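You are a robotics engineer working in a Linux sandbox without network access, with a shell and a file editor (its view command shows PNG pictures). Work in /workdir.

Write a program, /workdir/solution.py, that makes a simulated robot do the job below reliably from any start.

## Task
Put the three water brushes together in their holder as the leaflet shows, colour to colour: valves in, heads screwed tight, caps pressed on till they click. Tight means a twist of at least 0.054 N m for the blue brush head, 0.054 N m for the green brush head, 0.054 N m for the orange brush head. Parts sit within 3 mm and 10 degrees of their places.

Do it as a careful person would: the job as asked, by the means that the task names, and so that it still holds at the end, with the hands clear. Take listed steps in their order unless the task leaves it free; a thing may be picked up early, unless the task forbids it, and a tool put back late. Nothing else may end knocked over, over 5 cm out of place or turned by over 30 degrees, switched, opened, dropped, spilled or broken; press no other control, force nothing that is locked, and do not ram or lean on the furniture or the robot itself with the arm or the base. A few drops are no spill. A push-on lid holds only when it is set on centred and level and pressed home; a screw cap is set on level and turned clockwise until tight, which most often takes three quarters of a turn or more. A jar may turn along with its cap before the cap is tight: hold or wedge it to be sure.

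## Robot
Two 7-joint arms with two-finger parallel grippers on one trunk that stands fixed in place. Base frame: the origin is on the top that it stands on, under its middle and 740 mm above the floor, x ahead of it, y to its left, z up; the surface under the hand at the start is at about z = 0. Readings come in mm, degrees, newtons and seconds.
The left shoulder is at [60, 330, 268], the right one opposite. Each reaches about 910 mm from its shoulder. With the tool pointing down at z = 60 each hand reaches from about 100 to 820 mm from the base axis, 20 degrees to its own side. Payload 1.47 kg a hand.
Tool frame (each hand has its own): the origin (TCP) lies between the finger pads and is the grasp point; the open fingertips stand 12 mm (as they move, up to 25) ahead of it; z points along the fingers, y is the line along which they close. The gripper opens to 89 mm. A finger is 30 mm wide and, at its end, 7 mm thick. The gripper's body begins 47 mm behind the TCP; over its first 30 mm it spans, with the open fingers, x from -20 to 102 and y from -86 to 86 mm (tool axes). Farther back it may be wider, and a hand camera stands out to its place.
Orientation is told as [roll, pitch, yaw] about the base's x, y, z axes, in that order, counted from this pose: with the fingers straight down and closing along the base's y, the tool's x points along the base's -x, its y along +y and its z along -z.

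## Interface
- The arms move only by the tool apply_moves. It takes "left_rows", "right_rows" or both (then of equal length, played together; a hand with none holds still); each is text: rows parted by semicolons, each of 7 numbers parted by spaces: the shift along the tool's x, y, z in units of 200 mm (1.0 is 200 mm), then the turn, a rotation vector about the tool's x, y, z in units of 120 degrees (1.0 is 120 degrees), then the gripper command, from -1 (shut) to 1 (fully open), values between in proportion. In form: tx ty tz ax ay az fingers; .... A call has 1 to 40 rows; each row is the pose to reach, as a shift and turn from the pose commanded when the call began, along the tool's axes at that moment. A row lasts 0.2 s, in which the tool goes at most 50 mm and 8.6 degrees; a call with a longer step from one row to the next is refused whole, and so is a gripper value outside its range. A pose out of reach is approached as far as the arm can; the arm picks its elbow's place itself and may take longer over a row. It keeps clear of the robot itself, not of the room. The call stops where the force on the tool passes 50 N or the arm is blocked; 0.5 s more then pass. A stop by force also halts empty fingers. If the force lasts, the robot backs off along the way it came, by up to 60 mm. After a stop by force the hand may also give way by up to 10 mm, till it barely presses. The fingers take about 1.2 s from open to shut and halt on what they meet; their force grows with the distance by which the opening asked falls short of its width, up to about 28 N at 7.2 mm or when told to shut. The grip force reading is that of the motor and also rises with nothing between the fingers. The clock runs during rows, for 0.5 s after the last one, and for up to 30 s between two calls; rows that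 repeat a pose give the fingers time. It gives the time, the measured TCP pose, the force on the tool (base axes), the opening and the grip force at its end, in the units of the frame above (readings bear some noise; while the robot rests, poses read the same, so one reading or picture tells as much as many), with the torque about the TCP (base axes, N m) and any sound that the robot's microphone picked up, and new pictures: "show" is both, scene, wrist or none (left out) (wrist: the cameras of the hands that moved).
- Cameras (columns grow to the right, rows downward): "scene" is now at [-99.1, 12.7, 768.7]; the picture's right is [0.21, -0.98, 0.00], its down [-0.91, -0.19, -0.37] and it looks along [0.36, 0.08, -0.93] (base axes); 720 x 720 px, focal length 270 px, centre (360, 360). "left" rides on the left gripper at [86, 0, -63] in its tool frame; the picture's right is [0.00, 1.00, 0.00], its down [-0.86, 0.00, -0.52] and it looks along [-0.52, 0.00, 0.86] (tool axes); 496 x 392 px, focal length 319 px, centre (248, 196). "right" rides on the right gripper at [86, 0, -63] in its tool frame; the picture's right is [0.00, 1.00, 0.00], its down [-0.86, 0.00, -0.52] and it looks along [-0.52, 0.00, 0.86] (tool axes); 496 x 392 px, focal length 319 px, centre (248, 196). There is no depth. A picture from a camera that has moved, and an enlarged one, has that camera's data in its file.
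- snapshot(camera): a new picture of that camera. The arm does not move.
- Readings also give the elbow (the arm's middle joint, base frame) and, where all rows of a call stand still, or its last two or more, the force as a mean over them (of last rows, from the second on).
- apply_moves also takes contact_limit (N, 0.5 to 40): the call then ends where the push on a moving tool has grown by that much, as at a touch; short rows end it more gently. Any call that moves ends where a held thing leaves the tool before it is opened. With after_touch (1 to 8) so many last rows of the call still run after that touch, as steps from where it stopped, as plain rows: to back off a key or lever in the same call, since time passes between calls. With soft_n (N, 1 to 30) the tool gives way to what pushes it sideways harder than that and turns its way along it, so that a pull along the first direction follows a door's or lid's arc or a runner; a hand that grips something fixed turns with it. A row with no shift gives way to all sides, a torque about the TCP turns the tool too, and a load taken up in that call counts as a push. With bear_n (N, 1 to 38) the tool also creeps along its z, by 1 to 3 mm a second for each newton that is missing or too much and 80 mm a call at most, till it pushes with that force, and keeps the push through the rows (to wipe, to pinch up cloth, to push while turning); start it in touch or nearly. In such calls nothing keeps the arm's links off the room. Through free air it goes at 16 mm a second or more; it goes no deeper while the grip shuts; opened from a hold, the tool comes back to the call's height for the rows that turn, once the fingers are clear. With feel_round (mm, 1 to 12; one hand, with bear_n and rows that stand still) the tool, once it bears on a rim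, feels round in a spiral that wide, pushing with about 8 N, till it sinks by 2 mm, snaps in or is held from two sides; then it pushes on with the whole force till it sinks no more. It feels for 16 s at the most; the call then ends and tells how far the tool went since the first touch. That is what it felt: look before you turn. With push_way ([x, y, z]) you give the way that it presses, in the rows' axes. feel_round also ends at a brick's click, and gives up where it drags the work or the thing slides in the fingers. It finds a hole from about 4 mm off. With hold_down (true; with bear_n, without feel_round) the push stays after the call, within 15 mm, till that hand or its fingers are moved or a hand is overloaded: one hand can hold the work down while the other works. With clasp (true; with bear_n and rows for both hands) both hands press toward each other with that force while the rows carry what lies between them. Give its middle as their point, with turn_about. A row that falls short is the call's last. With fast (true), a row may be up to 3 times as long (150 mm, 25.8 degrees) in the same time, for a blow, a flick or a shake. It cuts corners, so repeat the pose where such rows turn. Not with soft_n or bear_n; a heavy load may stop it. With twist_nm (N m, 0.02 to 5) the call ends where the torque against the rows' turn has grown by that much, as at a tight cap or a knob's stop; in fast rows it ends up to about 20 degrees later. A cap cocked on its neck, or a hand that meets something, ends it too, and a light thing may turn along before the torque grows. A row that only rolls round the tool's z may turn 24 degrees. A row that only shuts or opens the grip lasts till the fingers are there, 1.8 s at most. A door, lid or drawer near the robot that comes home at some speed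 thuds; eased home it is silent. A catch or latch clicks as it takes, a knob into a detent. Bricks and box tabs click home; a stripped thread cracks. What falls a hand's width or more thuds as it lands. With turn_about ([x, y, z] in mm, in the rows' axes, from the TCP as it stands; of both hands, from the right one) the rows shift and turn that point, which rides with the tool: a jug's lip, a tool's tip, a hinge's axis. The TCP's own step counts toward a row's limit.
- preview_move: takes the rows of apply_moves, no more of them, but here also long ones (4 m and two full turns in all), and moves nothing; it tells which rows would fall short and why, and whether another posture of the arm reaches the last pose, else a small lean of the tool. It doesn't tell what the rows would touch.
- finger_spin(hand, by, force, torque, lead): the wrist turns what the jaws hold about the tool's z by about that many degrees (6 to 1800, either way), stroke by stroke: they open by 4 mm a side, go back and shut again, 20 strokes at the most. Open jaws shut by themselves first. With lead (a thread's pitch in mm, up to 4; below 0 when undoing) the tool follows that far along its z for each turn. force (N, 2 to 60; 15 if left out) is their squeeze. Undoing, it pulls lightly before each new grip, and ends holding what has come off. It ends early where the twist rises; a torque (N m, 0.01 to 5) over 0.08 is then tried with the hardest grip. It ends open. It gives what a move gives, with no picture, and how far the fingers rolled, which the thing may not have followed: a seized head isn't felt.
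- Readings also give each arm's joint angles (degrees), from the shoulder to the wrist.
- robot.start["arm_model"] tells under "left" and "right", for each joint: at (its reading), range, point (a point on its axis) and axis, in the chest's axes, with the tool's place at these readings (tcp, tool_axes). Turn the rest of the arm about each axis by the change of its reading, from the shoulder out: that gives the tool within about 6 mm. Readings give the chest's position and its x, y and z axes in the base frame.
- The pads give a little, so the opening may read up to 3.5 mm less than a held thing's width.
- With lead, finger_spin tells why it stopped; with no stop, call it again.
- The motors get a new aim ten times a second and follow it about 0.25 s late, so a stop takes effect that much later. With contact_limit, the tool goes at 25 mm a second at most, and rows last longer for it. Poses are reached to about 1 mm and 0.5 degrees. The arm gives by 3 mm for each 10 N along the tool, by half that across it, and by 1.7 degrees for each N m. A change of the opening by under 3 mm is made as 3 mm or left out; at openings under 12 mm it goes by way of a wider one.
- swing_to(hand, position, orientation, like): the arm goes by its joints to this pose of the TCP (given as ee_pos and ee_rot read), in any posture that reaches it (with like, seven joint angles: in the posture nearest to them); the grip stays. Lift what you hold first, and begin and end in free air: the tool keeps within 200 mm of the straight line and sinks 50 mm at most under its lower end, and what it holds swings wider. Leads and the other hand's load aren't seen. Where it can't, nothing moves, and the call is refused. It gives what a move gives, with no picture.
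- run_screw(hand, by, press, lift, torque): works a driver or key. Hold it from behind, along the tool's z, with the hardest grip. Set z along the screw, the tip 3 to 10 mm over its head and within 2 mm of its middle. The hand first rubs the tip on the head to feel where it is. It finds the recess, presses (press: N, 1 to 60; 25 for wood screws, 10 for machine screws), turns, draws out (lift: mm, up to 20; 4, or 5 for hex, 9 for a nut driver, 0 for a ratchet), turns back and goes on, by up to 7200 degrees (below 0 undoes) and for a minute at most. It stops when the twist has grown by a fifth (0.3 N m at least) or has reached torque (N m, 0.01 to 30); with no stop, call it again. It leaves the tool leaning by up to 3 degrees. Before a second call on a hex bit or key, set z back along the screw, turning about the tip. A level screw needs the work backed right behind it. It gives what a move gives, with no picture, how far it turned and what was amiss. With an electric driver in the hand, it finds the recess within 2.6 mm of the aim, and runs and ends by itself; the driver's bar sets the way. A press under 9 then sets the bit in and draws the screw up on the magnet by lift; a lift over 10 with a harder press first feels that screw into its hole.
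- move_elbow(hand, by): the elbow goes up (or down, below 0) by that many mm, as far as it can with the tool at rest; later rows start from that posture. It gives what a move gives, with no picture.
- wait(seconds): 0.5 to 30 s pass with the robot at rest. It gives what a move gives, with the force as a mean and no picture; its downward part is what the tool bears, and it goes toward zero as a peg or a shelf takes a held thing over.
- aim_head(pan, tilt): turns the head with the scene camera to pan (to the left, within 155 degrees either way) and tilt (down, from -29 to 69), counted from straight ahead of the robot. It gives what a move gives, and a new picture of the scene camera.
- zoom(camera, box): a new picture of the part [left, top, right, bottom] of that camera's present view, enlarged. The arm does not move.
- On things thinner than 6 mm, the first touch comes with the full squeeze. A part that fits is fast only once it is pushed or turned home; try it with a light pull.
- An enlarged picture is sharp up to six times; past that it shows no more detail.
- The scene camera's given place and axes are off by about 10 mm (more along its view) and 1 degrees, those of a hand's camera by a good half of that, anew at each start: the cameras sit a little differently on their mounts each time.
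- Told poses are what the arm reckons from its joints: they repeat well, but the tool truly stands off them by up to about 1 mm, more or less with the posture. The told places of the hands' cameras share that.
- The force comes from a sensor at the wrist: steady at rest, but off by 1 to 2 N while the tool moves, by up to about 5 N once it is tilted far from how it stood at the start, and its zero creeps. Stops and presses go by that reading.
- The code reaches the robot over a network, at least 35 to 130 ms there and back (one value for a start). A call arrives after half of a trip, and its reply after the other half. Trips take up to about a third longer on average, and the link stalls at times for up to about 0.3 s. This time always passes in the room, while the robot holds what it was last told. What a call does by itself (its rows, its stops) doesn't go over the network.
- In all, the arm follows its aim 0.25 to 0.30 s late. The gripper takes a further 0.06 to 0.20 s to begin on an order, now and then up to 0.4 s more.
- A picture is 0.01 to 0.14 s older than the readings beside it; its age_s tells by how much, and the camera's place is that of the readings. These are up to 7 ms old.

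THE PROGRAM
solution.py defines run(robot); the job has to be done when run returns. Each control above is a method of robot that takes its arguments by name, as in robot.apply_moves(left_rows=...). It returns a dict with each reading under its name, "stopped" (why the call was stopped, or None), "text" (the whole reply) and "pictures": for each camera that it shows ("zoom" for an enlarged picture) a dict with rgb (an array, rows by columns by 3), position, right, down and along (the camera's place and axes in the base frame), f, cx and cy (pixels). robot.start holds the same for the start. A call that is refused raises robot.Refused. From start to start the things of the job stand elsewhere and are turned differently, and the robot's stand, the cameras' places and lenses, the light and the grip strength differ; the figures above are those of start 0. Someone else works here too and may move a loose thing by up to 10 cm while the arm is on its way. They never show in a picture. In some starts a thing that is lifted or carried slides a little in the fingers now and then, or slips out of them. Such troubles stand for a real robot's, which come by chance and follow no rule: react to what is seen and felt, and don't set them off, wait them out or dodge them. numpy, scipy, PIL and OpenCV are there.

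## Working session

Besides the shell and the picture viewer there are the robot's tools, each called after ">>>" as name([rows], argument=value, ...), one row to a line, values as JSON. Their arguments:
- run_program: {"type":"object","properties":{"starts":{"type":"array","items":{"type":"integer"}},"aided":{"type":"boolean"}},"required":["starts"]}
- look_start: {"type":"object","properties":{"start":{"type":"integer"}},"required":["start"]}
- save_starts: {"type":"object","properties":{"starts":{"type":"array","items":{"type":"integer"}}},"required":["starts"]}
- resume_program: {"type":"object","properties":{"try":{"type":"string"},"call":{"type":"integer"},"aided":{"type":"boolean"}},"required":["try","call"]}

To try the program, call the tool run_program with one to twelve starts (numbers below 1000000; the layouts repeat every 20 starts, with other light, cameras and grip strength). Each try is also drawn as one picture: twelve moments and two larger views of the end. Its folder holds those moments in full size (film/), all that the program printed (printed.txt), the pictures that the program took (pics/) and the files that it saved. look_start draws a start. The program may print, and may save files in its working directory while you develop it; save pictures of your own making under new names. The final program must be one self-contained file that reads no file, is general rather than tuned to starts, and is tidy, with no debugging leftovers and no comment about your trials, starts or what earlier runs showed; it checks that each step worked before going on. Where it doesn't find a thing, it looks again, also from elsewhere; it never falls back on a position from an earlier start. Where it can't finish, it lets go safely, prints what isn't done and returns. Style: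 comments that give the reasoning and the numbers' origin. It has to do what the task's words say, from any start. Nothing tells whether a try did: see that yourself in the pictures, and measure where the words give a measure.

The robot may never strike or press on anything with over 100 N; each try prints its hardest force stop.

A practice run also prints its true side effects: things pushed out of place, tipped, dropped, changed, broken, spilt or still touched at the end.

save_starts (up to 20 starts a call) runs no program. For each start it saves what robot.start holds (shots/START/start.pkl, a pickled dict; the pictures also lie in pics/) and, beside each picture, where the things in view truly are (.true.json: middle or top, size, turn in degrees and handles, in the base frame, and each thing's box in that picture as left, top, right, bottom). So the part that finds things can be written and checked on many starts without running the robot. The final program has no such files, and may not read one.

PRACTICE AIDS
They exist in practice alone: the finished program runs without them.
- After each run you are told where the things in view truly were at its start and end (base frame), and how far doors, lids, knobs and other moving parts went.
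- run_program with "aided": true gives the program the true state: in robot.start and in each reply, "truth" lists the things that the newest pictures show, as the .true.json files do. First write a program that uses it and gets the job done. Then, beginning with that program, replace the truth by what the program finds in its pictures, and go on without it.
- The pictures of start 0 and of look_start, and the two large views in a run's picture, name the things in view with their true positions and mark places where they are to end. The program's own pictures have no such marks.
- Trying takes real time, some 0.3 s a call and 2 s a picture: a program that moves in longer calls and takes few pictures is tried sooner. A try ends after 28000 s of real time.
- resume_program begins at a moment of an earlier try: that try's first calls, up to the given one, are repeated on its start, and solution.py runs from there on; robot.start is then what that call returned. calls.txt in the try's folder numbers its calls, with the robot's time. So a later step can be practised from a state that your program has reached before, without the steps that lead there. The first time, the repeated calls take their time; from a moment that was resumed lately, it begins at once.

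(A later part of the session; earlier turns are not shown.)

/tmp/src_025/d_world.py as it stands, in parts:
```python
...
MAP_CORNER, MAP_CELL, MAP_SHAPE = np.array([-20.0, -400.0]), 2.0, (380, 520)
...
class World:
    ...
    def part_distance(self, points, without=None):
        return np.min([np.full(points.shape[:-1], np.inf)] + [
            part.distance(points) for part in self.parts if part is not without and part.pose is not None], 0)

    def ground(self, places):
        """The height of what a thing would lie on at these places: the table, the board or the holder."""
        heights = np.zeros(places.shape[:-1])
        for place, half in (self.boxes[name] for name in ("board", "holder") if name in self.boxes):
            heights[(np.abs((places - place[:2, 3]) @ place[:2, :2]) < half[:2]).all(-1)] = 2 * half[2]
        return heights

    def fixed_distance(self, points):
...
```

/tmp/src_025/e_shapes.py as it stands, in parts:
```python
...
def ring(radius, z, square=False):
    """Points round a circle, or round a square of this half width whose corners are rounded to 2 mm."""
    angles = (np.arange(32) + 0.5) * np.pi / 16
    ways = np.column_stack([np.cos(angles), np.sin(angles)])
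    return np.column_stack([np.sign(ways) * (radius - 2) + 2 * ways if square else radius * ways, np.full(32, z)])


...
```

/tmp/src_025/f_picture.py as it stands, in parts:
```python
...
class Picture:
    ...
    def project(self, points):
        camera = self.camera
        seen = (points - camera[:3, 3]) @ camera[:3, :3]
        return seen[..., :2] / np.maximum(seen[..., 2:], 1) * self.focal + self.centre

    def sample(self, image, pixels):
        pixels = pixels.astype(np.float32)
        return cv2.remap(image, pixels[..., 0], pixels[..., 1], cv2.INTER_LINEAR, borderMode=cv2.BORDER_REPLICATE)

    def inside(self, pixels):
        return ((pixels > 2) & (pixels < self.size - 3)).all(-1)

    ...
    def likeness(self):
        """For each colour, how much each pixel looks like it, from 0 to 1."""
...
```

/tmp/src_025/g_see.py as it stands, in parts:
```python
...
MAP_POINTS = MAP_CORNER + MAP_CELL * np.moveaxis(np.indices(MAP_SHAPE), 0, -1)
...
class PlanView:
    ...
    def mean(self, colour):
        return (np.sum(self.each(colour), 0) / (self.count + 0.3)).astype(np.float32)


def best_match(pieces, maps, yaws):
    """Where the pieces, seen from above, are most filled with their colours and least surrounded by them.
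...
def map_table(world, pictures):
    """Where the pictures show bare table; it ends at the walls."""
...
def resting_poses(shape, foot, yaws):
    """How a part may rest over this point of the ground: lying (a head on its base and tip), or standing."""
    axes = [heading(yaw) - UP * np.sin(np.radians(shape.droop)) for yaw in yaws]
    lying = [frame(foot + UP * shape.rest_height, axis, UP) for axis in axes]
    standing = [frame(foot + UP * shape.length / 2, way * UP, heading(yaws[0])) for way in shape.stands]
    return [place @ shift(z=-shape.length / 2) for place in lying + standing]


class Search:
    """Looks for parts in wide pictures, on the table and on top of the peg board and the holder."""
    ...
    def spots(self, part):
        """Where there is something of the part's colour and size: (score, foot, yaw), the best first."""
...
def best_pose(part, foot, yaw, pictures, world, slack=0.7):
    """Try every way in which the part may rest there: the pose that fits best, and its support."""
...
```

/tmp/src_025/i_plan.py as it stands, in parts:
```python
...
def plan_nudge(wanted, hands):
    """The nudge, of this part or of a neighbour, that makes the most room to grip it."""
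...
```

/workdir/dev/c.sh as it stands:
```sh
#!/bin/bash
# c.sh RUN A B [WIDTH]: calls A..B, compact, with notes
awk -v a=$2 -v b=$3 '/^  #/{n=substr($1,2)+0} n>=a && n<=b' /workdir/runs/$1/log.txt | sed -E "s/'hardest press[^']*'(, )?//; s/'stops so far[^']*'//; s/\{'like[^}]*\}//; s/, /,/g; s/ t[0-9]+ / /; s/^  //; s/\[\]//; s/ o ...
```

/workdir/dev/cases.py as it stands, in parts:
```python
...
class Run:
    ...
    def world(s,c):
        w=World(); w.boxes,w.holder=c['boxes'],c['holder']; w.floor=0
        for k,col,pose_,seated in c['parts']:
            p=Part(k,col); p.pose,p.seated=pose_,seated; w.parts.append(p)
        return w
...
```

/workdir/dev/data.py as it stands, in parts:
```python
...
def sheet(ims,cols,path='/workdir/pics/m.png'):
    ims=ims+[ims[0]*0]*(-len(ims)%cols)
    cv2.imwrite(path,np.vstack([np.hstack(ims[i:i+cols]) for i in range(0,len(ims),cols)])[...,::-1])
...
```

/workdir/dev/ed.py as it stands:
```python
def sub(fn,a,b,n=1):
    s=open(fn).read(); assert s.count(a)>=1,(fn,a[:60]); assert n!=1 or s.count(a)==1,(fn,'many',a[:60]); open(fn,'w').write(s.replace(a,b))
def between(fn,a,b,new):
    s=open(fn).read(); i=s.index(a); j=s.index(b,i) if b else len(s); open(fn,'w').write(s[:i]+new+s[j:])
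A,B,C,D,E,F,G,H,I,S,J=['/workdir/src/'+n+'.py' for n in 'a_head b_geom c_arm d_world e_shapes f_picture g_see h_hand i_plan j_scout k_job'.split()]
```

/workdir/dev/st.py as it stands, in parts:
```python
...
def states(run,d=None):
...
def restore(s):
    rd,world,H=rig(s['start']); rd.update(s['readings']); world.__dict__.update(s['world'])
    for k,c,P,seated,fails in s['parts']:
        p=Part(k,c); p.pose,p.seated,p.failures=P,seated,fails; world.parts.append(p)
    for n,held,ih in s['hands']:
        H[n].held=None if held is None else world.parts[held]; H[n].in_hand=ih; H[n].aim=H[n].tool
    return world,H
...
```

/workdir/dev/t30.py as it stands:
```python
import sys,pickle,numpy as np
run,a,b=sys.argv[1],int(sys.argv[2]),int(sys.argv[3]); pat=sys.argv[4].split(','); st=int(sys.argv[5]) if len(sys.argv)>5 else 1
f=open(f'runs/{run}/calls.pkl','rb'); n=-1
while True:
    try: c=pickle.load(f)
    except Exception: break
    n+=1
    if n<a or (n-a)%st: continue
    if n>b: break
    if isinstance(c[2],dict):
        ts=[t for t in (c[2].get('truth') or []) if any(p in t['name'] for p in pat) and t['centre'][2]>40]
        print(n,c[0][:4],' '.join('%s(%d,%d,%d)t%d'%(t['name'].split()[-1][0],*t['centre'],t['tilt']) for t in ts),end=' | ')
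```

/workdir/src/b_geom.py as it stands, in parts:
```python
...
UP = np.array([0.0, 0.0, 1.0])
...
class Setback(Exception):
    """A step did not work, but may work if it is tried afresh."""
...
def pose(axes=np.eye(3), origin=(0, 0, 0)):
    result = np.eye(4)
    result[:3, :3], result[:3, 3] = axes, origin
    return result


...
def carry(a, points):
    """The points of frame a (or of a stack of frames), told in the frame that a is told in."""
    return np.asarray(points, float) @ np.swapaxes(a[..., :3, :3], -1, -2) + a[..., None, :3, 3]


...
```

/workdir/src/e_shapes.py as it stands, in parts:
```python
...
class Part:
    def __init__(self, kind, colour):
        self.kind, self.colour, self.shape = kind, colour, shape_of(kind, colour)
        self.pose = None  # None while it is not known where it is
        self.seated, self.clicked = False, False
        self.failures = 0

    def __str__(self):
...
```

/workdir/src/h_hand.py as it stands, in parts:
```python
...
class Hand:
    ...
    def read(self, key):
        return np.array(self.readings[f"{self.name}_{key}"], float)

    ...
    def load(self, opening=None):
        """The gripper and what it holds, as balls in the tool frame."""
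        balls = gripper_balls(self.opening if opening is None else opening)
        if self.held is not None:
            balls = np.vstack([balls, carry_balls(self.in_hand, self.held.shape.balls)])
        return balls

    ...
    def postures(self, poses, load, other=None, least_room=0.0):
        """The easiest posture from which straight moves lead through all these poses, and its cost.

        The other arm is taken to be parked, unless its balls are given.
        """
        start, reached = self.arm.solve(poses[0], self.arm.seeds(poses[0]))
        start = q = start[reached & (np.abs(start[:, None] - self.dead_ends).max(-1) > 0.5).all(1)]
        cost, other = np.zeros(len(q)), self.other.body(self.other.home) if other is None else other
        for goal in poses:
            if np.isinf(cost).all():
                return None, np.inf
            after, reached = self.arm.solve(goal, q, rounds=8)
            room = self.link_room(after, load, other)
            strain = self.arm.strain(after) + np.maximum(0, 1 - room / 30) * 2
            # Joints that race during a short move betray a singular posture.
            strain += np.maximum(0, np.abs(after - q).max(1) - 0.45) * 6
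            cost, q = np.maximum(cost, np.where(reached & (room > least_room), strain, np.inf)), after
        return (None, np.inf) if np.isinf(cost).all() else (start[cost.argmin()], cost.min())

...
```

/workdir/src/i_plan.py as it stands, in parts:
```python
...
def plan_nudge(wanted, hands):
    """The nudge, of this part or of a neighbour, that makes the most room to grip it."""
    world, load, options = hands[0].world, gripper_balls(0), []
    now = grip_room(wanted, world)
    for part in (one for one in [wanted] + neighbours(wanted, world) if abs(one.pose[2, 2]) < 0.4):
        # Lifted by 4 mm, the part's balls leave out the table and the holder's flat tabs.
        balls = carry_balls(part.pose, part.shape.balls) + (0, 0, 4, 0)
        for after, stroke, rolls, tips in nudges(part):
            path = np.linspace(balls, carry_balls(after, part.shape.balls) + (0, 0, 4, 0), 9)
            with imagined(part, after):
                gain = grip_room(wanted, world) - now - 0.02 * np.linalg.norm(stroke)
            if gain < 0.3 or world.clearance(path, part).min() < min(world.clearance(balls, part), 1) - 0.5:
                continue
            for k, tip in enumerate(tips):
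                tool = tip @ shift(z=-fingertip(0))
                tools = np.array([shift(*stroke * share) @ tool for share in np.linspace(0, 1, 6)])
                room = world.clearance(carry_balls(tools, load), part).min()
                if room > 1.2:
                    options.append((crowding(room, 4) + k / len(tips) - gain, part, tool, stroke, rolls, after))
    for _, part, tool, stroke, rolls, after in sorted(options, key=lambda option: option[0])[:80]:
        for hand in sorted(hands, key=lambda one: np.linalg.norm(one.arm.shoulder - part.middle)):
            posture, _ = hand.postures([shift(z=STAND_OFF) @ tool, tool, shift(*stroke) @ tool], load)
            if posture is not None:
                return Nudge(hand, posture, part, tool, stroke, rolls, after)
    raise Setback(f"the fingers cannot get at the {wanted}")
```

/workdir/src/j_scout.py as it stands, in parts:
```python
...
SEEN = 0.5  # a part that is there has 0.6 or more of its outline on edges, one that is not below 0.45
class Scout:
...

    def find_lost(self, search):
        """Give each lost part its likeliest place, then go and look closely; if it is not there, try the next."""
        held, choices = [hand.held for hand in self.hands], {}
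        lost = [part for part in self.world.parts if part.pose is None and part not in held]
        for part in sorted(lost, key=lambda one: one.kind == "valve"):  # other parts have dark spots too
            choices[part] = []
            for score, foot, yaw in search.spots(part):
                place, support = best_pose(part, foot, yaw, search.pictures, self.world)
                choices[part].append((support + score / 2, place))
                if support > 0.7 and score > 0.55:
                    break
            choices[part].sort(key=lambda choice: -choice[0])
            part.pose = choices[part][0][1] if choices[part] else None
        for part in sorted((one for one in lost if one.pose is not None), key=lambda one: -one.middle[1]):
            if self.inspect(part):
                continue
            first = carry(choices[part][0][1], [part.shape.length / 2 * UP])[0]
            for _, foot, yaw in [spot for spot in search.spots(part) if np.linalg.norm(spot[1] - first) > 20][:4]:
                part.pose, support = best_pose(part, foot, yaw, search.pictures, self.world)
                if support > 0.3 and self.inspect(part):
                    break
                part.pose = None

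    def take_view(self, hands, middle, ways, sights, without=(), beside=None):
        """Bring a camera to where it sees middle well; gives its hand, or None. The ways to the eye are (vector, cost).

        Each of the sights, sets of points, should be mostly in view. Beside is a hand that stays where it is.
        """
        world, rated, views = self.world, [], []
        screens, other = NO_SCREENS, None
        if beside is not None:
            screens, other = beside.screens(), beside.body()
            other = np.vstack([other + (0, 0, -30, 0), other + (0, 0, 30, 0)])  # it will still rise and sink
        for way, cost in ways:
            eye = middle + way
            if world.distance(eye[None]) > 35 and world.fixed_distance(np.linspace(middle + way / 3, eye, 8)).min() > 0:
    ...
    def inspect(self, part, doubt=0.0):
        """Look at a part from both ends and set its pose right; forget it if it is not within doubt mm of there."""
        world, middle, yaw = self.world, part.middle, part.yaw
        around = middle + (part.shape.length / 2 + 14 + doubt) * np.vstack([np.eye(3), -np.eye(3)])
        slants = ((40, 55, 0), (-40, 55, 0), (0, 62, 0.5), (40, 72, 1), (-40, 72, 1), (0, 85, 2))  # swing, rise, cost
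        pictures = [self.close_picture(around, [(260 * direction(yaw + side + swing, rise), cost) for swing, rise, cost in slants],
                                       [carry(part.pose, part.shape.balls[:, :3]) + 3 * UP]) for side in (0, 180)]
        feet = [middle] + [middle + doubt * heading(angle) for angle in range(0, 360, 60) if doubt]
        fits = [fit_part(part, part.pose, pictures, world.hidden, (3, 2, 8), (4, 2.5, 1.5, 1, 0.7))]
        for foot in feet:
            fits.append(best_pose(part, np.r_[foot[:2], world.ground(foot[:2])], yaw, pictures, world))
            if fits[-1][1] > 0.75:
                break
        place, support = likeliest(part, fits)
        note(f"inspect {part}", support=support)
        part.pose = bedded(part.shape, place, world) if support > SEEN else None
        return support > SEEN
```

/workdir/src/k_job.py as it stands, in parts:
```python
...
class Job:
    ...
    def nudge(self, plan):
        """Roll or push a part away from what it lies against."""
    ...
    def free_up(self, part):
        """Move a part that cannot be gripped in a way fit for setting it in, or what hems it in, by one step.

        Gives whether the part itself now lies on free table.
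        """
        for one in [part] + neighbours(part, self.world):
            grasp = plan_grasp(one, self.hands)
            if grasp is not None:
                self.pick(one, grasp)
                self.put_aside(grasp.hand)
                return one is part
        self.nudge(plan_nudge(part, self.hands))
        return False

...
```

View /workdir/runs/025_start36/film.png

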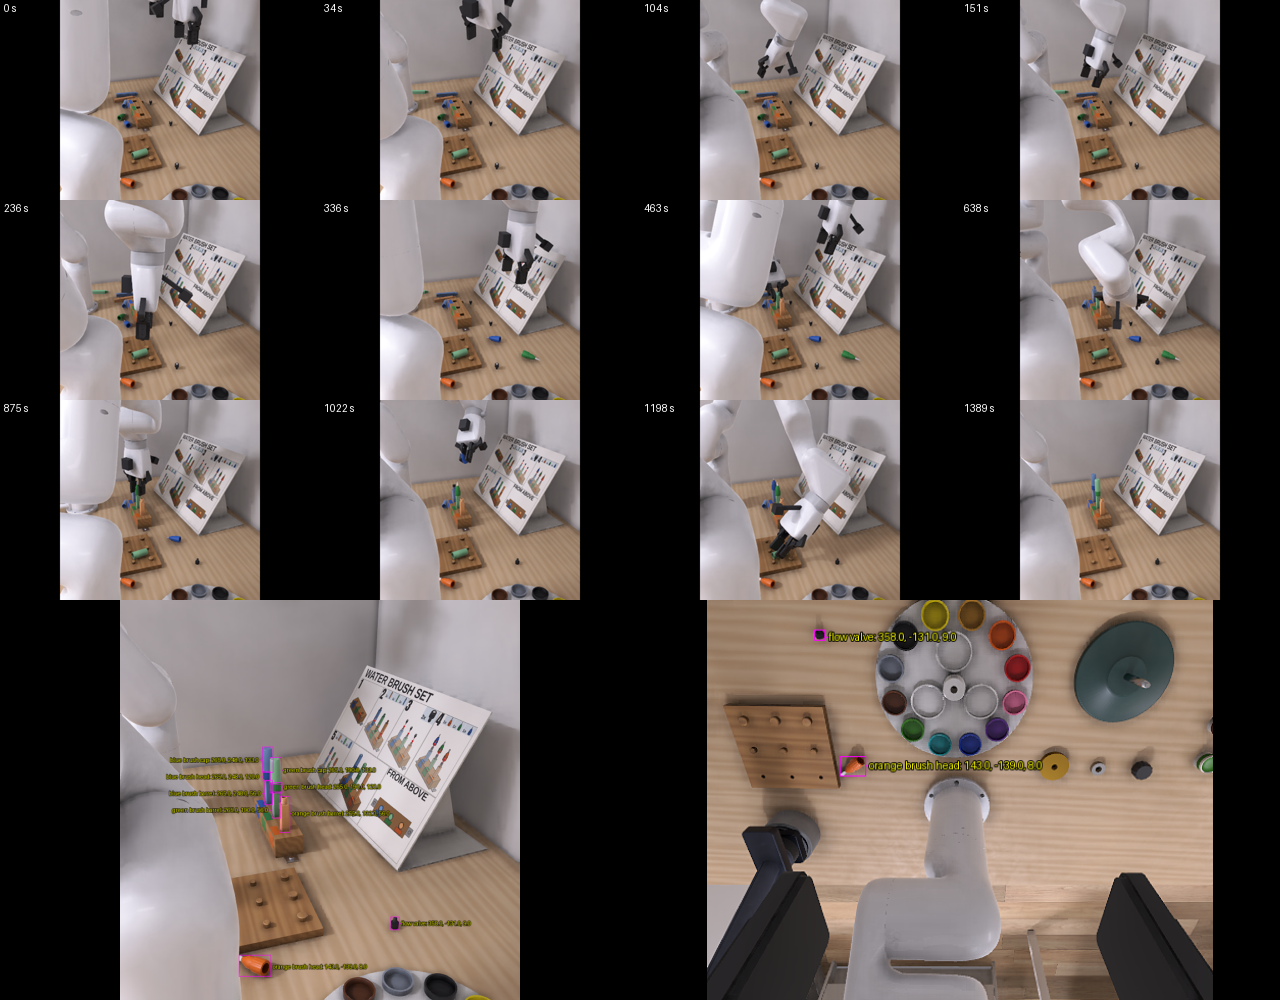

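```bash
cd /workdir; cat src/g_see.py; dev/c.sh 025_start36 302 328 100 | grep -c snapshot
```

```text
# ---------------------------------------------------------------------------------------------------
# Finding things on the table
# ---------------------------------------------------------------------------------------------------

MAP_POINTS = MAP_CORNER + MAP_CELL * np.moveaxis(np.indices(MAP_SHAPE), 0, -1)
# The holder's frame lies in its top, at the middle socket, with the colour patches on the -x side.
PATCHES = [("deep " + colour, box_corners((6.5, 16, 0)) + (-17.5, (k - 1) * SOCKET_PITCH, 0))
           for k, colour in enumerate(COLOURS)]
BOARD = [("pale orange", box_corners(BOARD_HALF))]


def outline_of(pieces, mark=None):
    def outline(place, picture):
        found = silhouette(pieces, place, picture)
        if mark is not None and unit(picture.camera[:3, 3] - carry(place, mark[1])[0]) @ place[:3, 2] > 0.4:
            found += silhouette([mark], place, picture)
        return found
    return outline


class PlanView:
    """Wide pictures laid on a surface over the map, given by its heights."""

    def __init__(self, pictures, heights, world):
        self.points = np.dstack([MAP_POINTS, np.broadcast_to(heights, MAP_SHAPE)])
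        self.views = []
        for picture in pictures:
            pixels = picture.project(self.points).astype(np.float32)
            shown = picture.inside(pixels)
            hidden = shown[2::4, 2::4].copy()  # every fourth cell is enough to find what is hidden
            hidden[hidden] = world.hidden(self.points[2::4, 2::4][hidden], picture)
            hidden = cv2.resize(hidden.astype(np.uint8), MAP_SHAPE[::-1], interpolation=cv2.INTER_NEAREST)
            self.views.append((picture, pixels, shown & (cv2.dilate(hidden, disc(2)) == 0)))
        self.count = np.sum([shown for _, _, shown in self.views], 0)

    def each(self, colour):
        return [picture.sample(picture.likeness[colour], pixels) * shown for picture, pixels, shown in self.views]

    def mean(self, colour):
        return (np.sum(self.each(colour), 0) / (self.count + 0.3)).astype(np.float32)


def best_match(pieces, maps, yaws):
    """Where the pieces, seen from above, are most filled with their colours and least surrounded by them.

    Gives each cell's best score, up to 1, and the yaw that has it.
    """
    size = int(max(np.linalg.norm(corners[:, :2], axis=1).max() for _, corners in pieces) / MAP_CELL) + 6
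    scores = []
    for yaw in yaws:
        parts = []
        for colour in maps:
            inner = np.zeros((2 * size + 1,) * 2, np.uint8)
            for corners in (corners for name, corners in pieces if name == colour):
                cells = carry(turn(z=yaw), corners)[:, 1::-1] / MAP_CELL + size
                cv2.fillConvexPoly(inner, cv2.convexHull(np.round(cells * 16).astype(np.int32)), 1, shift=4)
            around = cv2.dilate(inner, disc(8 / MAP_CELL)) - cv2.dilate(inner, disc(2 / MAP_CELL))
            parts.append(cv2.filter2D(maps[colour], -1, inner / inner.sum() - around / around.sum()))
        scores.append(np.min(parts, 0))
    return np.max(scores, 0), np.asarray(yaws)[np.argmax(scores, 0)]


def find_fixture(pieces, height, pictures, world, yaws):
    """The pose of a large thing that stands level, or None."""
    view = PlanView(pictures, height, world)
    score, yaw = best_match(pieces, {colour: view.mean(colour) for colour, _ in pieces}, yaws)
    cell = np.unravel_index(score.argmax(), MAP_SHAPE)
    start = shift(*MAP_POINTS[cell], height) @ turn(z=yaw[cell])
    place, support = fit(outline_of(pieces), start, pictures, (6, 6, 0.5, 0.1, 0.1, 4), (7, 5, 3, 2), world.hidden)
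    return place if score.max() > 0.25 and support > 0.3 else None


def add_holder(world, place):
    world.holder = place
    world.boxes["holder"] = (place @ shift(z=-HOLDER_HALF[2]), HOLDER_HALF)
    for side in (-1, 1):  # the metal tabs by which it is bolted down, and their bolts
        foot = place @ shift(0, side * (HOLDER_HALF[1] + 10), -2 * HOLDER_HALF[2])
        world.boxes[f"tab {side}"], world.boxes[f"bolt {side}"] = (foot, (11, 10, 2.5)), (foot, (4, 4, 6))


def add_board(world, place, pictures):
    """The peg board has a row of holes, a row of thin pegs and a row of thick ones."""
    def darkness(side):
        holes = carry(place, [(side * PEG_PITCH, k * PEG_PITCH, BOARD_HALF[2]) for k in (-1, 0, 1)])[None]
        return sum((p.sample(p.rgb, p.project(holes)).sum(-1) * p.inside(p.project(holes))).sum() for p in pictures)

    world.boxes["board"] = (place, BOARD_HALF)
    for row, k in itertools.product((0, max((-1, 1), key=darkness)), (-1, 0, 1)):
        peg = place @ shift(row * PEG_PITCH, k * PEG_PITCH, -BOARD_HALF[2])
        world.boxes[f"peg {abs(row)} {k}"] = (peg, (6.5, 6.5, PEG_TOP) if row else (5, 5, PEG_TOP))


def map_table(world, pictures):
    """Where the pictures show bare table; it ends at the walls."""
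    bare = np.any([cv2.blur(value, (3, 3)) > 0.6 for value in PlanView(pictures, 0, world).each("table")], 0)
    labels, _ = ndimage.label(cv2.morphologyEx(bare.astype(np.uint8), cv2.MORPH_OPEN, disc(6 / MAP_CELL)))
    world.bare = labels == np.bincount(labels[labels > 0]).argmax()
    for axis in (0, 1):
        world.walls[axis] = MAP_CORNER[axis] + MAP_CELL * np.flatnonzero(world.bare.sum(1 - axis) > 15).max() - 6
    world.floor = 0.0
    map_clutter(world)


def map_clutter(world):
    """Whatever is neither bare table nor known is clutter, unless it is as small as a loose part."""
    points = np.dstack([MAP_POINTS, np.full(MAP_SHAPE, 8.0)])
    known = world.bare | (world.box_distance(points) < 25) | (world.part_distance(points) < 5)
    for pedestal in world.pedestals:
        known |= np.linalg.norm(MAP_POINTS - pedestal[:2], axis=-1) < 90
    clutter = cv2.morphologyEx((~known).astype(np.uint8), cv2.MORPH_OPEN, disc(26 / MAP_CELL))
    clutter = cv2.dilate(clutter, disc(16 / MAP_CELL)).astype(bool) & ~known  # gives back the rounded corners
    world.bare |= known & (world.part_distance(points) < 5)
    world.clutter = MAP_CELL * (ndimage.distance_transform_edt(~clutter) - ndimage.distance_transform_edt(clutter))


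def resting_poses(shape, foot, yaws):
    """How a part may rest over this point of the ground: lying (a head on its base and tip), or standing."""
    axes = [heading(yaw) - UP * np.sin(np.radians(shape.droop)) for yaw in yaws]
    lying = [frame(foot + UP * shape.rest_height, axis, UP) for axis in axes]
    standing = [frame(foot + UP * shape.length / 2, way * UP, heading(yaws[0])) for way in shape.stands]
    return [place @ shift(z=-shape.length / 2) for place in lying + standing]


class Search:
    """Looks for parts in wide pictures, on the table and on top of the peg board and the holder."""

    def __init__(self, pictures, world):
        self.pictures, self.world = pictures, world
        self.ground = world.ground(MAP_POINTS)
        self.low, self.high = (PlanView(pictures, self.ground + z, world) for z in (8, 18))
        # A part that lies close by clutter is at first taken for a piece of it, so its fringe counts half.
        fringe = (world.clutter > -18) & (world.clutter < 5) & ((world.walls - MAP_POINTS).min(-1) > 5)
        self.open = np.maximum(world.fixed_distance(self.low.points) > 1, 0.5 * fringe).astype(np.float32)

    def spots(self, part):
        """Where there is something of the part's colour and size: (score, foot, yaw), the best first."""
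        shape, found = part.shape, []
        lying = resting_poses(shape, np.zeros(3), [0])[0]
        cues = [([(colour, carry(lying, corners)) for colour, corners in shape.pieces], self.low, 1.0)]
        if shape.mark:  # dark specks are many, so the white dot counts for more
            cues = [([("dot", ring(4, 0))], self.high, 1.0), (cues[0][0], self.low, 0.7)]
        others = np.minimum(*(self.world.part_distance(view.points, part) for view in (self.low, self.high)))
        for pieces, view, weight in cues:
            colour = pieces[0][0]
            score, yaw = best_match(pieces, {colour: view.mean(colour) * (self.open > 0)}, range(0, 360, 10))
            score *= weight * self.open * (others > 3)
            for _ in range(5):
                cell = np.unravel_index(score.argmax(), MAP_SHAPE)
                found.append((score[cell], np.r_[MAP_POINTS[cell], self.ground[cell]], yaw[cell]))
                score[np.linalg.norm(MAP_POINTS - MAP_POINTS[cell], axis=-1) < 5 + shape.length / 3] = 0
        return sorted((entry for entry in found if entry[0] > 0.1), key=lambda entry: -entry[0])


def fit_part(part, start, pictures, hidden, spread, reaches, slack=0.7):
    """Fit a part that may be off by spread = (mm level, mm in height, degrees)."""
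    shape, (level, height, lean) = part.shape, spread
    moves = np.where(np.abs(start[2, :3]) > 0.7, height, level)
    return fit(outline_of(shape.pieces, shape.mark), start, pictures,
               (*moves, lean, lean, lean / 3 if shape.square else 1e-3), reaches, hidden, shape.length / 2, slack)


def likeliest(part, fits):
    # From above a valve's outline fits as well upside down, but upright it accounts for the dot too.
    return max(fits, key=lambda found: found[1] + (0.04 * found[0][2, 2] if part.shape.mark else 0))


def best_pose(part, foot, yaw, pictures, world, slack=0.7):
    """Try every way in which the part may rest there: the pose that fits best, and its support."""
    yaws = yaw + np.arange(0, 360, 60 if part.kind == "valve" else 180)
    pictures = [p for p in pictures if p.inside(p.project(foot))]
    fits = [fit_part(part, start, pictures, world.hidden, (4, 2, 10), (6, 4, 2.5, 1.5, 1, 0.7), slack)
            for start in resting_poses(part.shape, foot, yaws)]
    return likeliest(part, fits)


def bedded(shape, place, world):
    """A fitted pose set right by the rule that things rest on something, mostly in a usual way."""
    middle, axis = carry(place, [(0, 0, shape.length / 2)])[0], place[:3, 2]
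    usual = max(resting_poses(shape, middle * (1, 1, 0), [np.degrees(np.arctan2(axis[1], axis[0]))]),
                key=lambda option: option[:3, 2] @ axis)
    if usual[:3, 2] @ axis > np.cos(np.radians(5)):
        place = pose(usual[:3, :3], middle) @ shift(z=-shape.length / 2)
    if not shape.square and abs(axis[2]) < 0.9:
        place = frame(place[:3, 3], place[:3, 2], UP)
    along = np.linspace(0, shape.length, 25)
    under = carry(place, along[:, None] * UP)
    gaps = under[:, 2] - shape.radius_at(along) * np.sqrt(1.001 - place[2, 2] ** 2) - world.ground(under[:, :2])
    gap = gaps[gaps > -6].min(initial=6)
    return shift(z=-gap if gap < 3.5 else 0) @ place
8
```

```bash
cd /workdir; export OMP_NUM_THREADS=1; sed -n 1,60p src/f_picture.py | sed -n 6,60p; cat >> dev/st.py <<'EOF'
def pictures_of(run,H,a,b,what='snapshot'):
    """the pictures of calls a..b as the program had them"""
    cal={}
    with open(f'/workdir/runs/{run}/cases.pkl','rb') as f:
        while True:
            try: c=pickle.load(f)
            except Exception: break
            for g in c['fits']:
                for d in g['pics']: cal[d['hand']]=d
    for h,d in cal.items(): H[h].camera_error,H[h].table_tint=d['err'],d['tint']
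    out=[]; keep=dict(H['left'].readings)
    with open(f'/workdir/runs/{run}/calls.pkl','rb') as f:
        for n in range(b+1):
            c=pickle.load(f)
            if n>=a and c[0]==what and isinstance(c[2],dict):
                H['left'].readings.update({k:v for k,v in c[2].items() if k!='pictures'})
                p=dict(list(c[2]['pictures'].values())[0]); p['rgb']=cv2.imdecode(p['rgb'],1); out.append(Picture(p,H[c[1]['camera']])); out[-1].call=n
    H['left'].readings.update(keep)
    return out
EOF
cat > dev/t37.py <<'EOF'
exec(open('/workdir/dev/st.py').read())
s=[s for s in states('025_start36') if s['what']=='drag'][0]; world,H=restore(s); p=world.parts[s['kw']['part']]; p.pose=None
pics=pictures_of('025_start36',H,302,320); map_table(world,pics); se=Search(pics,world)
for sc,foot,yaw in se.spots(p):
    pl,su=best_pose(p,foot,yaw,pics,world); print(round(sc,2),foot,round(su,2),carry(pl,[(0,0,9)])[0].round())
P=np.array([358,-131,9.]); cell=tuple(((P[:2]-MAP_CORNER)/2).astype(int)); print('open',se.open[cell],'clutter',world.clutter[cell],'bare',world.bare[cell],se.low.count[cell])
ims=[]
for q in pics:
    x,y=q.project(P[None])[0]
    if q.inside(q.project(P[None]))[0]:
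        im=cv2.getRectSubPix(q.rgb.clip(0,255).astype(np.uint8),(90,90),(float(x),float(y))); ims.append(cv2.resize(im,(300,300),interpolation=cv2.INTER_CUBIC))
m=np.dstack([world.bare*200,(world.clutter<0)*200,se.open*200]).astype(np.uint8)[::-1,::-1]; ims.append(cv2.resize(m,(300,300)))
sheet(ims,4)
EOF
python dev/t37.py
```

```text
# Colours as (log red/green, log blue/green) less the same of the table, which cancels the light's and the
# camera's cast. The holder's and the peg board's wood has the tint of the pale orange parts.
TINTS = {"table": [(0.01, -0.01), (-0.05, 0.06)], "white": [(-0.16, 0.19)],
         "pale orange": [(0.14, -0.15)], "deep orange": [(0.52, -0.5), (0.42, -0.27)],
         "pale green": [(-0.48, -0.06)], "deep green": [(-0.84, -0.35), (-0.7, -0.22)],
         "pale blue": [(-0.38, 0.47)], "deep blue": [(-0.58, 0.77), (-0.46, 0.67)]}


def tint(rgb):
    logs = np.log(rgb + 6)  # the 6 keeps the grain of dark pixels from looking like colour
    return logs[..., ::2] - logs[..., 1:2]


def ramp(value, low, high):
    return np.clip((value - low) / (high - low), 0, 1)


def disc(radius):
    return cv2.getStructuringElement(cv2.MORPH_ELLIPSE, (2 * int(radius) + 1,) * 2)


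class Picture:
    def __init__(self, data, hand):
        self.hand, self.rgb = hand, np.asarray(data["rgb"], np.float32)
        self.told = hand.camera_place(frame(data["position"], data["along"], data["right"]))
        self.focal, self.centre = data["f"], np.array([data["cx"], data["cy"]]) - 0.5
        self.size = np.array(self.rgb.shape[1::-1])
        self.root = np.sqrt(self.rgb)  # the grain is about even on this scale
        (boxes, balls), (more_boxes, more_balls) = hand.screens(own=True), hand.other.screens()
        self.opening, self.screens = hand.opening, (boxes + more_boxes, np.vstack([balls, more_balls]))

    @property
    def camera(self):
        return self.told @ self.hand.camera_error

    def project(self, points):
        camera = self.camera
        seen = (points - camera[:3, 3]) @ camera[:3, :3]
        return seen[..., :2] / np.maximum(seen[..., 2:], 1) * self.focal + self.centre

    def sample(self, image, pixels):
        pixels = pixels.astype(np.float32)
        return cv2.remap(image, pixels[..., 0], pixels[..., 1], cv2.INTER_LINEAR, borderMode=cv2.BORDER_REPLICATE)

    def inside(self, pixels):
        return ((pixels > 2) & (pixels < self.size - 3)).all(-1)

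    def likeness(self):
        """For each colour, how much each pixel looks like it, from 0 to 1."""
        smooth = cv2.GaussianBlur(self.rgb, (0, 0), 0.7 if self.focal < 500 else 1.2)
        tints = tint(smooth) - self.hand.table_tint
        odds = {name: np.exp(-np.min([np.linalg.norm(tints - t, axis=-1) for t in samples], 0) / 0.035)
                for name, samples in TINTS.items()}
        total = sum(odds.values())
0.44 [454. 218.   0.] 0.29 [456. 215.   9.]
0.3 [260.  232.   39.5] 0.3 [261. 235.  49.]
0.23 [   0. -220.    0.] 0.14 [  -0. -223.   10.]
0.22 [196. 228.   0.] 0.18 [197. 229.   9.]
0.2 [524.  12.   0.] 0.54 [522.   8.   6.]
0.19 [490.  42.   0.] 0.44 [489.  40.   6.]
0.19 [504.  44.   0.] 0.49 [506.  43.   6.]
0.17 [538.   8.   0.] 0.59 [540.   9.   6.]
0.14 [516.  42.   0.] 0.48 [517.  39.   6.]
0.14 [530.  16.   0.] 0.51 [535.  13.   7.]
open 0.0 clutter -24.08318915758459 bare False 2
```

View /workdir/pics/m.png

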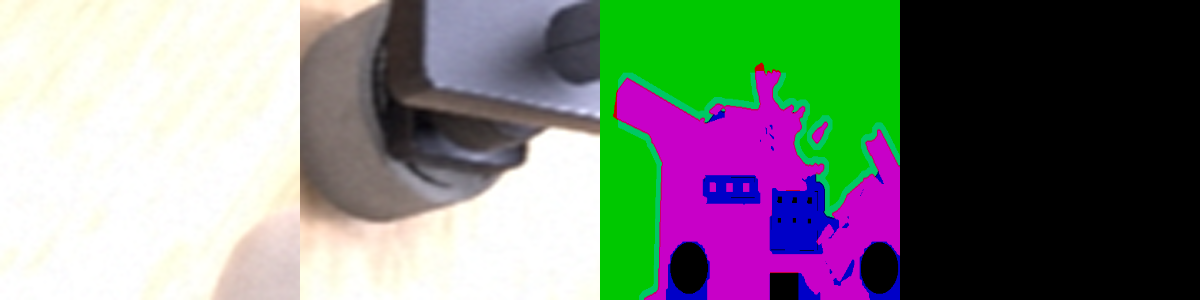

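```bash
cd /workdir; export OMP_NUM_THREADS=1; python - <<'EOF'
exec(open('dev/ed.py').read())
sub('dev/st.py','''            if n>=a and c[0]==what and isinstance(c[2],dict):
                H['left'].readings.update({k:v for k,v in c[2].items() if k!='pictures'})
''','''            if isinstance(c[2],dict): H['left'].readings.update({k:v for k,v in c[2].items() if k!='pictures'})
            if n>=a and c[0]==what and isinstance(c[2],dict):
''')
EOF
python dev/t37.py
```

```text
0.47 [ 100. -274.    0.] 0.49 [  98. -276.   10.]
0.36 [ 458. -382.    0.] 0.58 [ 455. -383.    6.]
0.35 [270. 284.   0.] 0.63 [266. 281.   6.]
0.31 [ 98. 272.   0.] 0.35 [ 96. 276.   8.]
0.31 [ 144. -126.    0.] 0.42 [ 141. -123.    6.]
0.31 [258. 282.   0.] 0.64 [258. 281.   6.]
0.3 [ 364. -228.    0.] 0.39 [ 363. -233.    9.]
0.28 [54.  4.  0.] 0.41 [49.  5.  7.]
0.27 [266.  94.   0.] 0.49 [271.  96.   8.]
0.26 [ 470. -384.    0.] 0.49 [ 465. -382.    5.]
open 1.0 clutter 86.92525524840292 bare False 4
```

View /workdir/pics/m.png

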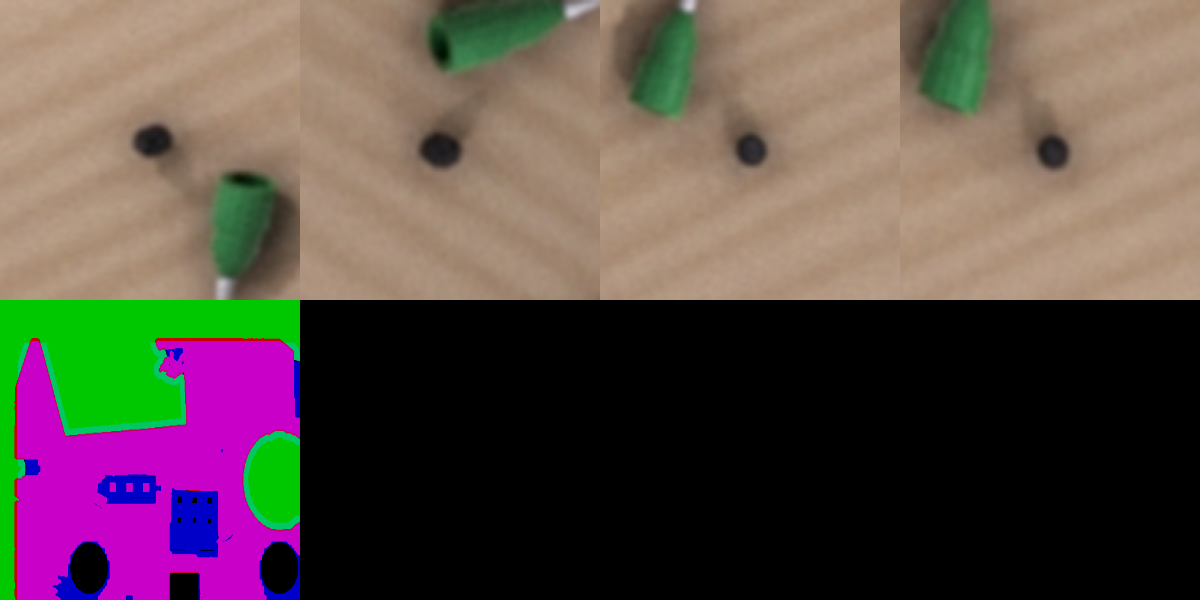

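```bash
cd /workdir; export OMP_NUM_THREADS=1; sed -n 60,80p src/f_picture.py; cat >> dev/t37.py <<'EOF'
m=se.low.mean('black'); print((m[cell[0]-4:cell[0]+5,cell[1]-4:cell[1]+5]*100).astype(int))
for q in pics:
    px=q.project(P[None,None])
    if q.inside(px)[0,0]: print(q.sample(q.rgb,px)[0,0].round(),q.sample(q.likeness['black'],px)[0,0].round(2),np.median(q.rgb.reshape(-1,3),0))
EOF
python dev/t37.py | tail -13; python dev/t30.py 025_start36 0 0 valve; grep -n "inspect valve" runs/025_start36/log.txt; python dev/cases.py 025_start36 'inspect valve|look valve' 0 330 >/dev/null
```

```text
        total = sum(odds.values())
        maps = {name: value / total for name, value in odds.items()}
        light = smooth.max(-1) / np.percentile(smooth.max(-1), 78)
        # A shadow on wood is as dark as a valve, but keeps the wood's tint.
        coolness = tints[..., 1] - tints[..., 0]
        maps["black"] = ramp(light, 0.75, 0.45) * ramp(coolness, 0.05, 0.2) * (maps["white"] + maps["table"]) ** 0.3
        maps["white"] = maps["white"] * ramp(light, 0.45, 0.75)
        maps["table"] = maps["table"] * ramp(light, 0.2, 0.35)
        maps["finger"] = ramp(smooth.mean(-1), 105, 60)
        # From afar a standing valve is a white dot about 5 pixels wide in a dark ring about 10 wide.
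        level = np.log(self.rgb[..., 2] + 6)
        undotted = cv2.morphologyEx(level, cv2.MORPH_OPEN, disc(4))
        ringed = np.minimum(level - undotted, 1.5 * cv2.morphologyEx(undotted, cv2.MORPH_BLACKHAT, disc(11)))
        maps["dot"] = cv2.dilate(ramp(ringed, 0.15, 0.6), disc(2))
        return {name: value.astype(np.float32) for name, value in maps.items()}

    def edges(self, pixels, normals, reach, colours):
        """Search along an outline's outward normals for where its colours end: the offsets, and how sure.

        The colour says which edge is meant; the sharpest change of the raw picture nearby says where it lies.
        """
[[ 0  0  0  0  1  3  4  0  0]
 [ 0  0  0 13 33 41 31  9  0]
 [ 0  0 12 66 90 89 64 46  8]
 [ 0  0 26 84 93 93 86 54 21]
 [ 0  0 23 69 85 92 85 53 13]
 [ 0  0  9 37 52 67 48  8  0]
 [ 0  0  1  7 20 14  1  0  0]
 [ 0  0  0  0  0  0  0  0  0]
 [ 0  0  0  0  0  0  0  0  0]]
[29. 25. 25.] 0.78 [158. 132. 113.]
[31. 28. 30.] 1.0 [150. 125. 107.]
[46. 44. 50.] 1.0 [153. 129. 112.]
[45. 43. 46.] 1.0 [157. 135. 117.]
0 star  | 77:* inspect valve of the blue brush support=0.76
100:* inspect valve of the green brush support=0.83
112:* inspect valve of the orange brush support=0.87
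378:* inspect valve of the orange brush support=0.3
```

View /workdir/pics/m.png

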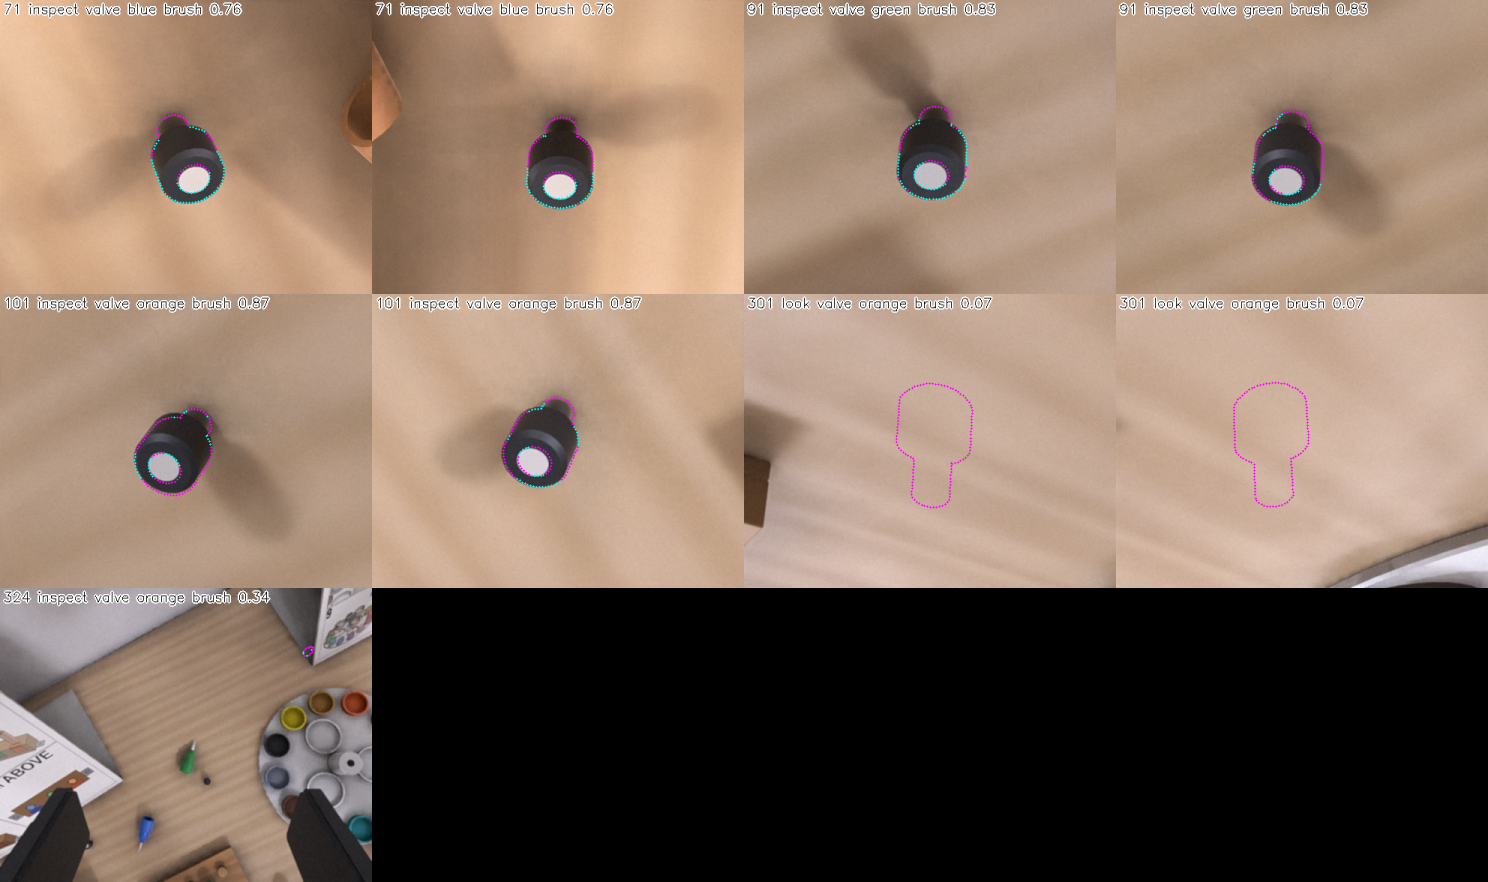

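```bash
cd /workdir; export OMP_NUM_THREADS=1; python - <<'EOF'
exec(open('dev/ed.py').read())
between(G,"        # A part that lies close by clutter is at first","def fit_part",'''        # A part that lies close by clutter is at first taken for a piece of it, so its fringe counts half.
        fringe = (world.clutter > -18) & (world.clutter < 5) & ((world.walls - MAP_POINTS).min(-1) > 5)
        self.open = np.maximum(world.fixed_distance(self.low.points) > 1, 0.5 * fringe).astype(np.float32)

    def spots(self, part):
        """Where there is something of the part's colour and size: (score, foot, yaw), the best first."""
        shape, found = part.shape, []
        lying = resting_poses(shape, np.zeros(3), [0])[0]
        cues = [([(colour, carry(lying, corners)) for colour, corners in shape.pieces], self.low, 1.0)]
        if shape.mark:  # upright, upside down or lying; dark specks are many, so the white dot counts most
            cues = [([("dot", ring(4, 0))], self.high, 1.0), ([("black", ring(4.5, 0))], self.low, 0.8),
                    (cues[0][0], self.low, 0.7)]
        others = np.minimum(*(self.world.part_distance(view.points, part) for view in (self.low, self.high)))
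        odds = self.open * (others > 3)
        # The bolts of the arms' flanges look like valves, and what has deceived before may do so again.
        for place, radius in [(pedestal, 80) for pedestal in self.world.pedestals] + [(p, 15) for p in part.decoys]:
            odds[np.linalg.norm(MAP_POINTS - place[:2], axis=-1) < radius] *= 0.6
        for pieces, view, weight in cues:
            colour = pieces[0][0]
            score, yaw = best_match(pieces, {colour: view.mean(colour) * (self.open > 0)}, range(0, 360, 10))
            score *= weight * odds
            for _ in range(5):
                cell = np.unravel_index(score.argmax(), MAP_SHAPE)
                found.append((score[cell], np.r_[MAP_POINTS[cell], self.ground[cell]], yaw[cell]))
                score[np.linalg.norm(MAP_POINTS - MAP_POINTS[cell], axis=-1) < 5 + shape.length / 3] = 0
        found.sort(key=lambda spot: -spot[0])
        return [spot for k, spot in enumerate(found)
                if spot[0] > 0.1 and all(np.linalg.norm(spot[1] - better[1]) > 8 for better in found[:k])]


''')
sub(E,'''        self.failures = 0
''','''        self.failures, self.decoys = 0, []  # decoys: places where it seemed to be, but could not be had
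''')
between(S,"    def find_lost(self, search):","    def take_view",'''    def find_lost(self, search):
        """Give each lost part its likeliest place, then go and look closely; if it is not there, try the next."""
        def choices(part):
            found = []
            for score, foot, yaw in search.spots(part):
                place, support = best_pose(part, foot, yaw, search.pictures, self.world)
                found.append((support + score / 2, place))
                if support > 0.7 and score > 0.55:
                    break
            return sorted(found, key=lambda choice: -choice[0]) or [(0, None)]

        held, merits = [hand.held for hand in self.hands], {}
        lost = [part for part in self.world.parts if part.pose is None and part not in held]
        for part in sorted(lost, key=lambda one: one.kind == "valve"):  # other parts have dark spots too
            merits[part], part.pose = choices(part)[0]
        for part in sorted((one for one in lost if one.pose is not None), key=lambda one: -one.middle[1]):
            tried = []
            while part.pose is not None and not self.confirm(part, merits[part]) and len(tried) < 4:
                tried.append(part.decoys[-1])
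                fresh = [(merit, place) for merit, place in choices(part) if merit > 0.45 and
                         np.linalg.norm(carry(place, [part.shape.length / 2 * UP]) - tried, axis=1).min() > 15]
                merits[part], part.pose = fresh[0] if fresh else (0, None)

    def confirm(self, part, merit):
        """Look whether a part is at its pose. Where no camera gets near, the wide pictures must leave no doubt."""
        middle = part.middle
        try:
            self.inspect(part)
        except Setback:
            part.pose = part.pose if merit > 0.9 else None
        if part.pose is None:
            part.decoys.append(middle)
        return part.pose is not None

''')
sub(S,"        return support > SEEN\n","")
sub(I,'''    raise Setback(f"the fingers cannot get at the {wanted}")''','''    return None''')
sub(I,'''"""The nudge, of this part or of a neighbour, that makes the most room to grip it."""''','''"""The nudge, of this part or of a neighbour, that makes the most room to grip it; or None."""''')
sub(J,'''        self.nudge(plan_nudge(part, self.hands))
''','''        plan = plan_nudge(part, self.hands)
        if plan is None:  # perhaps it is not the part at all, or the map is wrong: it is looked for anew
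            part.decoys.append(part.middle)
            part.pose = None
            raise Setback(f"the fingers cannot get at the {part}")
        self.nudge(plan)
''')
EOF
grep -n "inspect(" src/*.py | cut -c1-140; python dev/t37.py | head -12; dev/c.sh 025_start37 586 594 210;  dev/c.sh 025_start39 618 626 170 | grep -v swing
```

```text
src/j_scout.py:105:            self.inspect(part)
src/j_scout.py:160:    def inspect(self, part, doubt=0.0):
src/k_job.py:71:            self.scout.inspect(part, doubt=6)
src/k_job.py:77:            self.scout.inspect(part, doubt=6)
src/k_job.py:124:        self.scout.inspect(part, doubt=8)
src/k_job.py:141:        self.scout.inspect(part, doubt=10)
0.54 [ 356. -130.    0.] 0.75 [ 356. -130.    8.]
0.43 [272. 284.   0.] 0.54 [273. 286.   6.]
0.4 [ 454. -382.    0.] 0.51 [ 452. -383.    9.]
0.37 [52.  6.  0.] 0.4 [48.  6.  6.]
0.32 [52. -6.  0.] 0.54 [48. -9.  7.]
0.31 [ 144. -126.    0.] 0.42 [ 141. -123.    6.]
0.31 [258. 282.   0.] 0.64 [258. 281.   6.]
0.3 [ 364. -228.    0.] 0.39 [ 363. -233.    9.]
0.29 [ 376. -240.    0.] 0.53 [ 372. -246.    7.]
0.29 [258. 298.   0.] 0.47 [262. 295.   4.]
0.27 [266.  94.   0.] 0.49 [271.  96.   8.]
0.26 [ 470. -384.    0.] 0.49 [ 465. -382.    5.]
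#586 apply_ l [457.8,364.2,83.5] [0.1,37.9,-47.4] F [-0.1,-0.6,-1.0] Tz -0.04 w 88.7 q [37,24,-31,117,-13,71,145] 
#587 zoom left
#588 apply_ l [476.3,381.9,83.3] [0.0,38.0,-47.4] F [-0.2,-0.5,-1.0] Tz -0.03 w 88.7 q [34,27,-31,113,-13,71,142] 
* look green head support=[0.68] moved=[-1.49,-0.14,0.3] turned=[0.4,0.9,-0.0]
#589 apply_ l [476.1,381.4,83.4] [0.1,37.9,-47.4] F [-0.4,-0.4,-1.0] Tz -0.04 w 31.6 q [34,27,-31,114,-13,71,142] 
#590 apply_ l [476.8,381.9,57.7] [-0.2,37.0,-47.0] F [0.0,-0.7,-1.1] Tz -0.04 w 31.6 q [33,30,-30,114,-11,67,142] 
#591 apply_ l [476.5,381.5,38.1] [-0.2,36.8,-47.0] F [0.0,-0.3,-0.8] Tz -0.01 w 31.6 q [32,32,-30,114,-10,65,142] {'contact_limit': 5} row 9 (left hand): the arm was blocked; 
Setback: row 9 (left hand): the arm was blocked; 
#592 apply_ l [477.0,382.3,84.1] [-0.1,36.8,-46.9] F [-0.1,-0.1,-1.0] Tz -0.01 w 31.6 q [34,27,-31,114,-12,71,142] 
#593 apply_ l [476.8,381.3,83.7] [0.1,37.1,-46.9] F [-0.3,-0.4,-1.1] Tz -0.04 w 88.7 q [34,27,-31,114,-12,71,142] 
#594 swing_ l [474.9,382.6,83.5] [0.2,37.6,-47.3] F [-0.3,-0.7,-1.2] Tz -0.06 w 88.7 q [34,27,-32,114,-13,71,142] 
#618 apply_ r [310.1,-340.1,480.7] [0.2,-0.1,179.9] F [0.3,-0.6,0.0] Tz 0.01 w 88.9 q [-2,-34,0,105,0,110,-2] 
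#620 zoom right
#623 zoom right
* inspect blue head support=0.83
Setback: the fingers met something on their way to the blue head
#626 apply_ l [309.9,339.6,480.0] [0.1,-0.2,-180.0] F [1.0,0.7,0.1] Tz 0.02 w 88.9 q [-1,-34,0,105,0,110,-2] 
```

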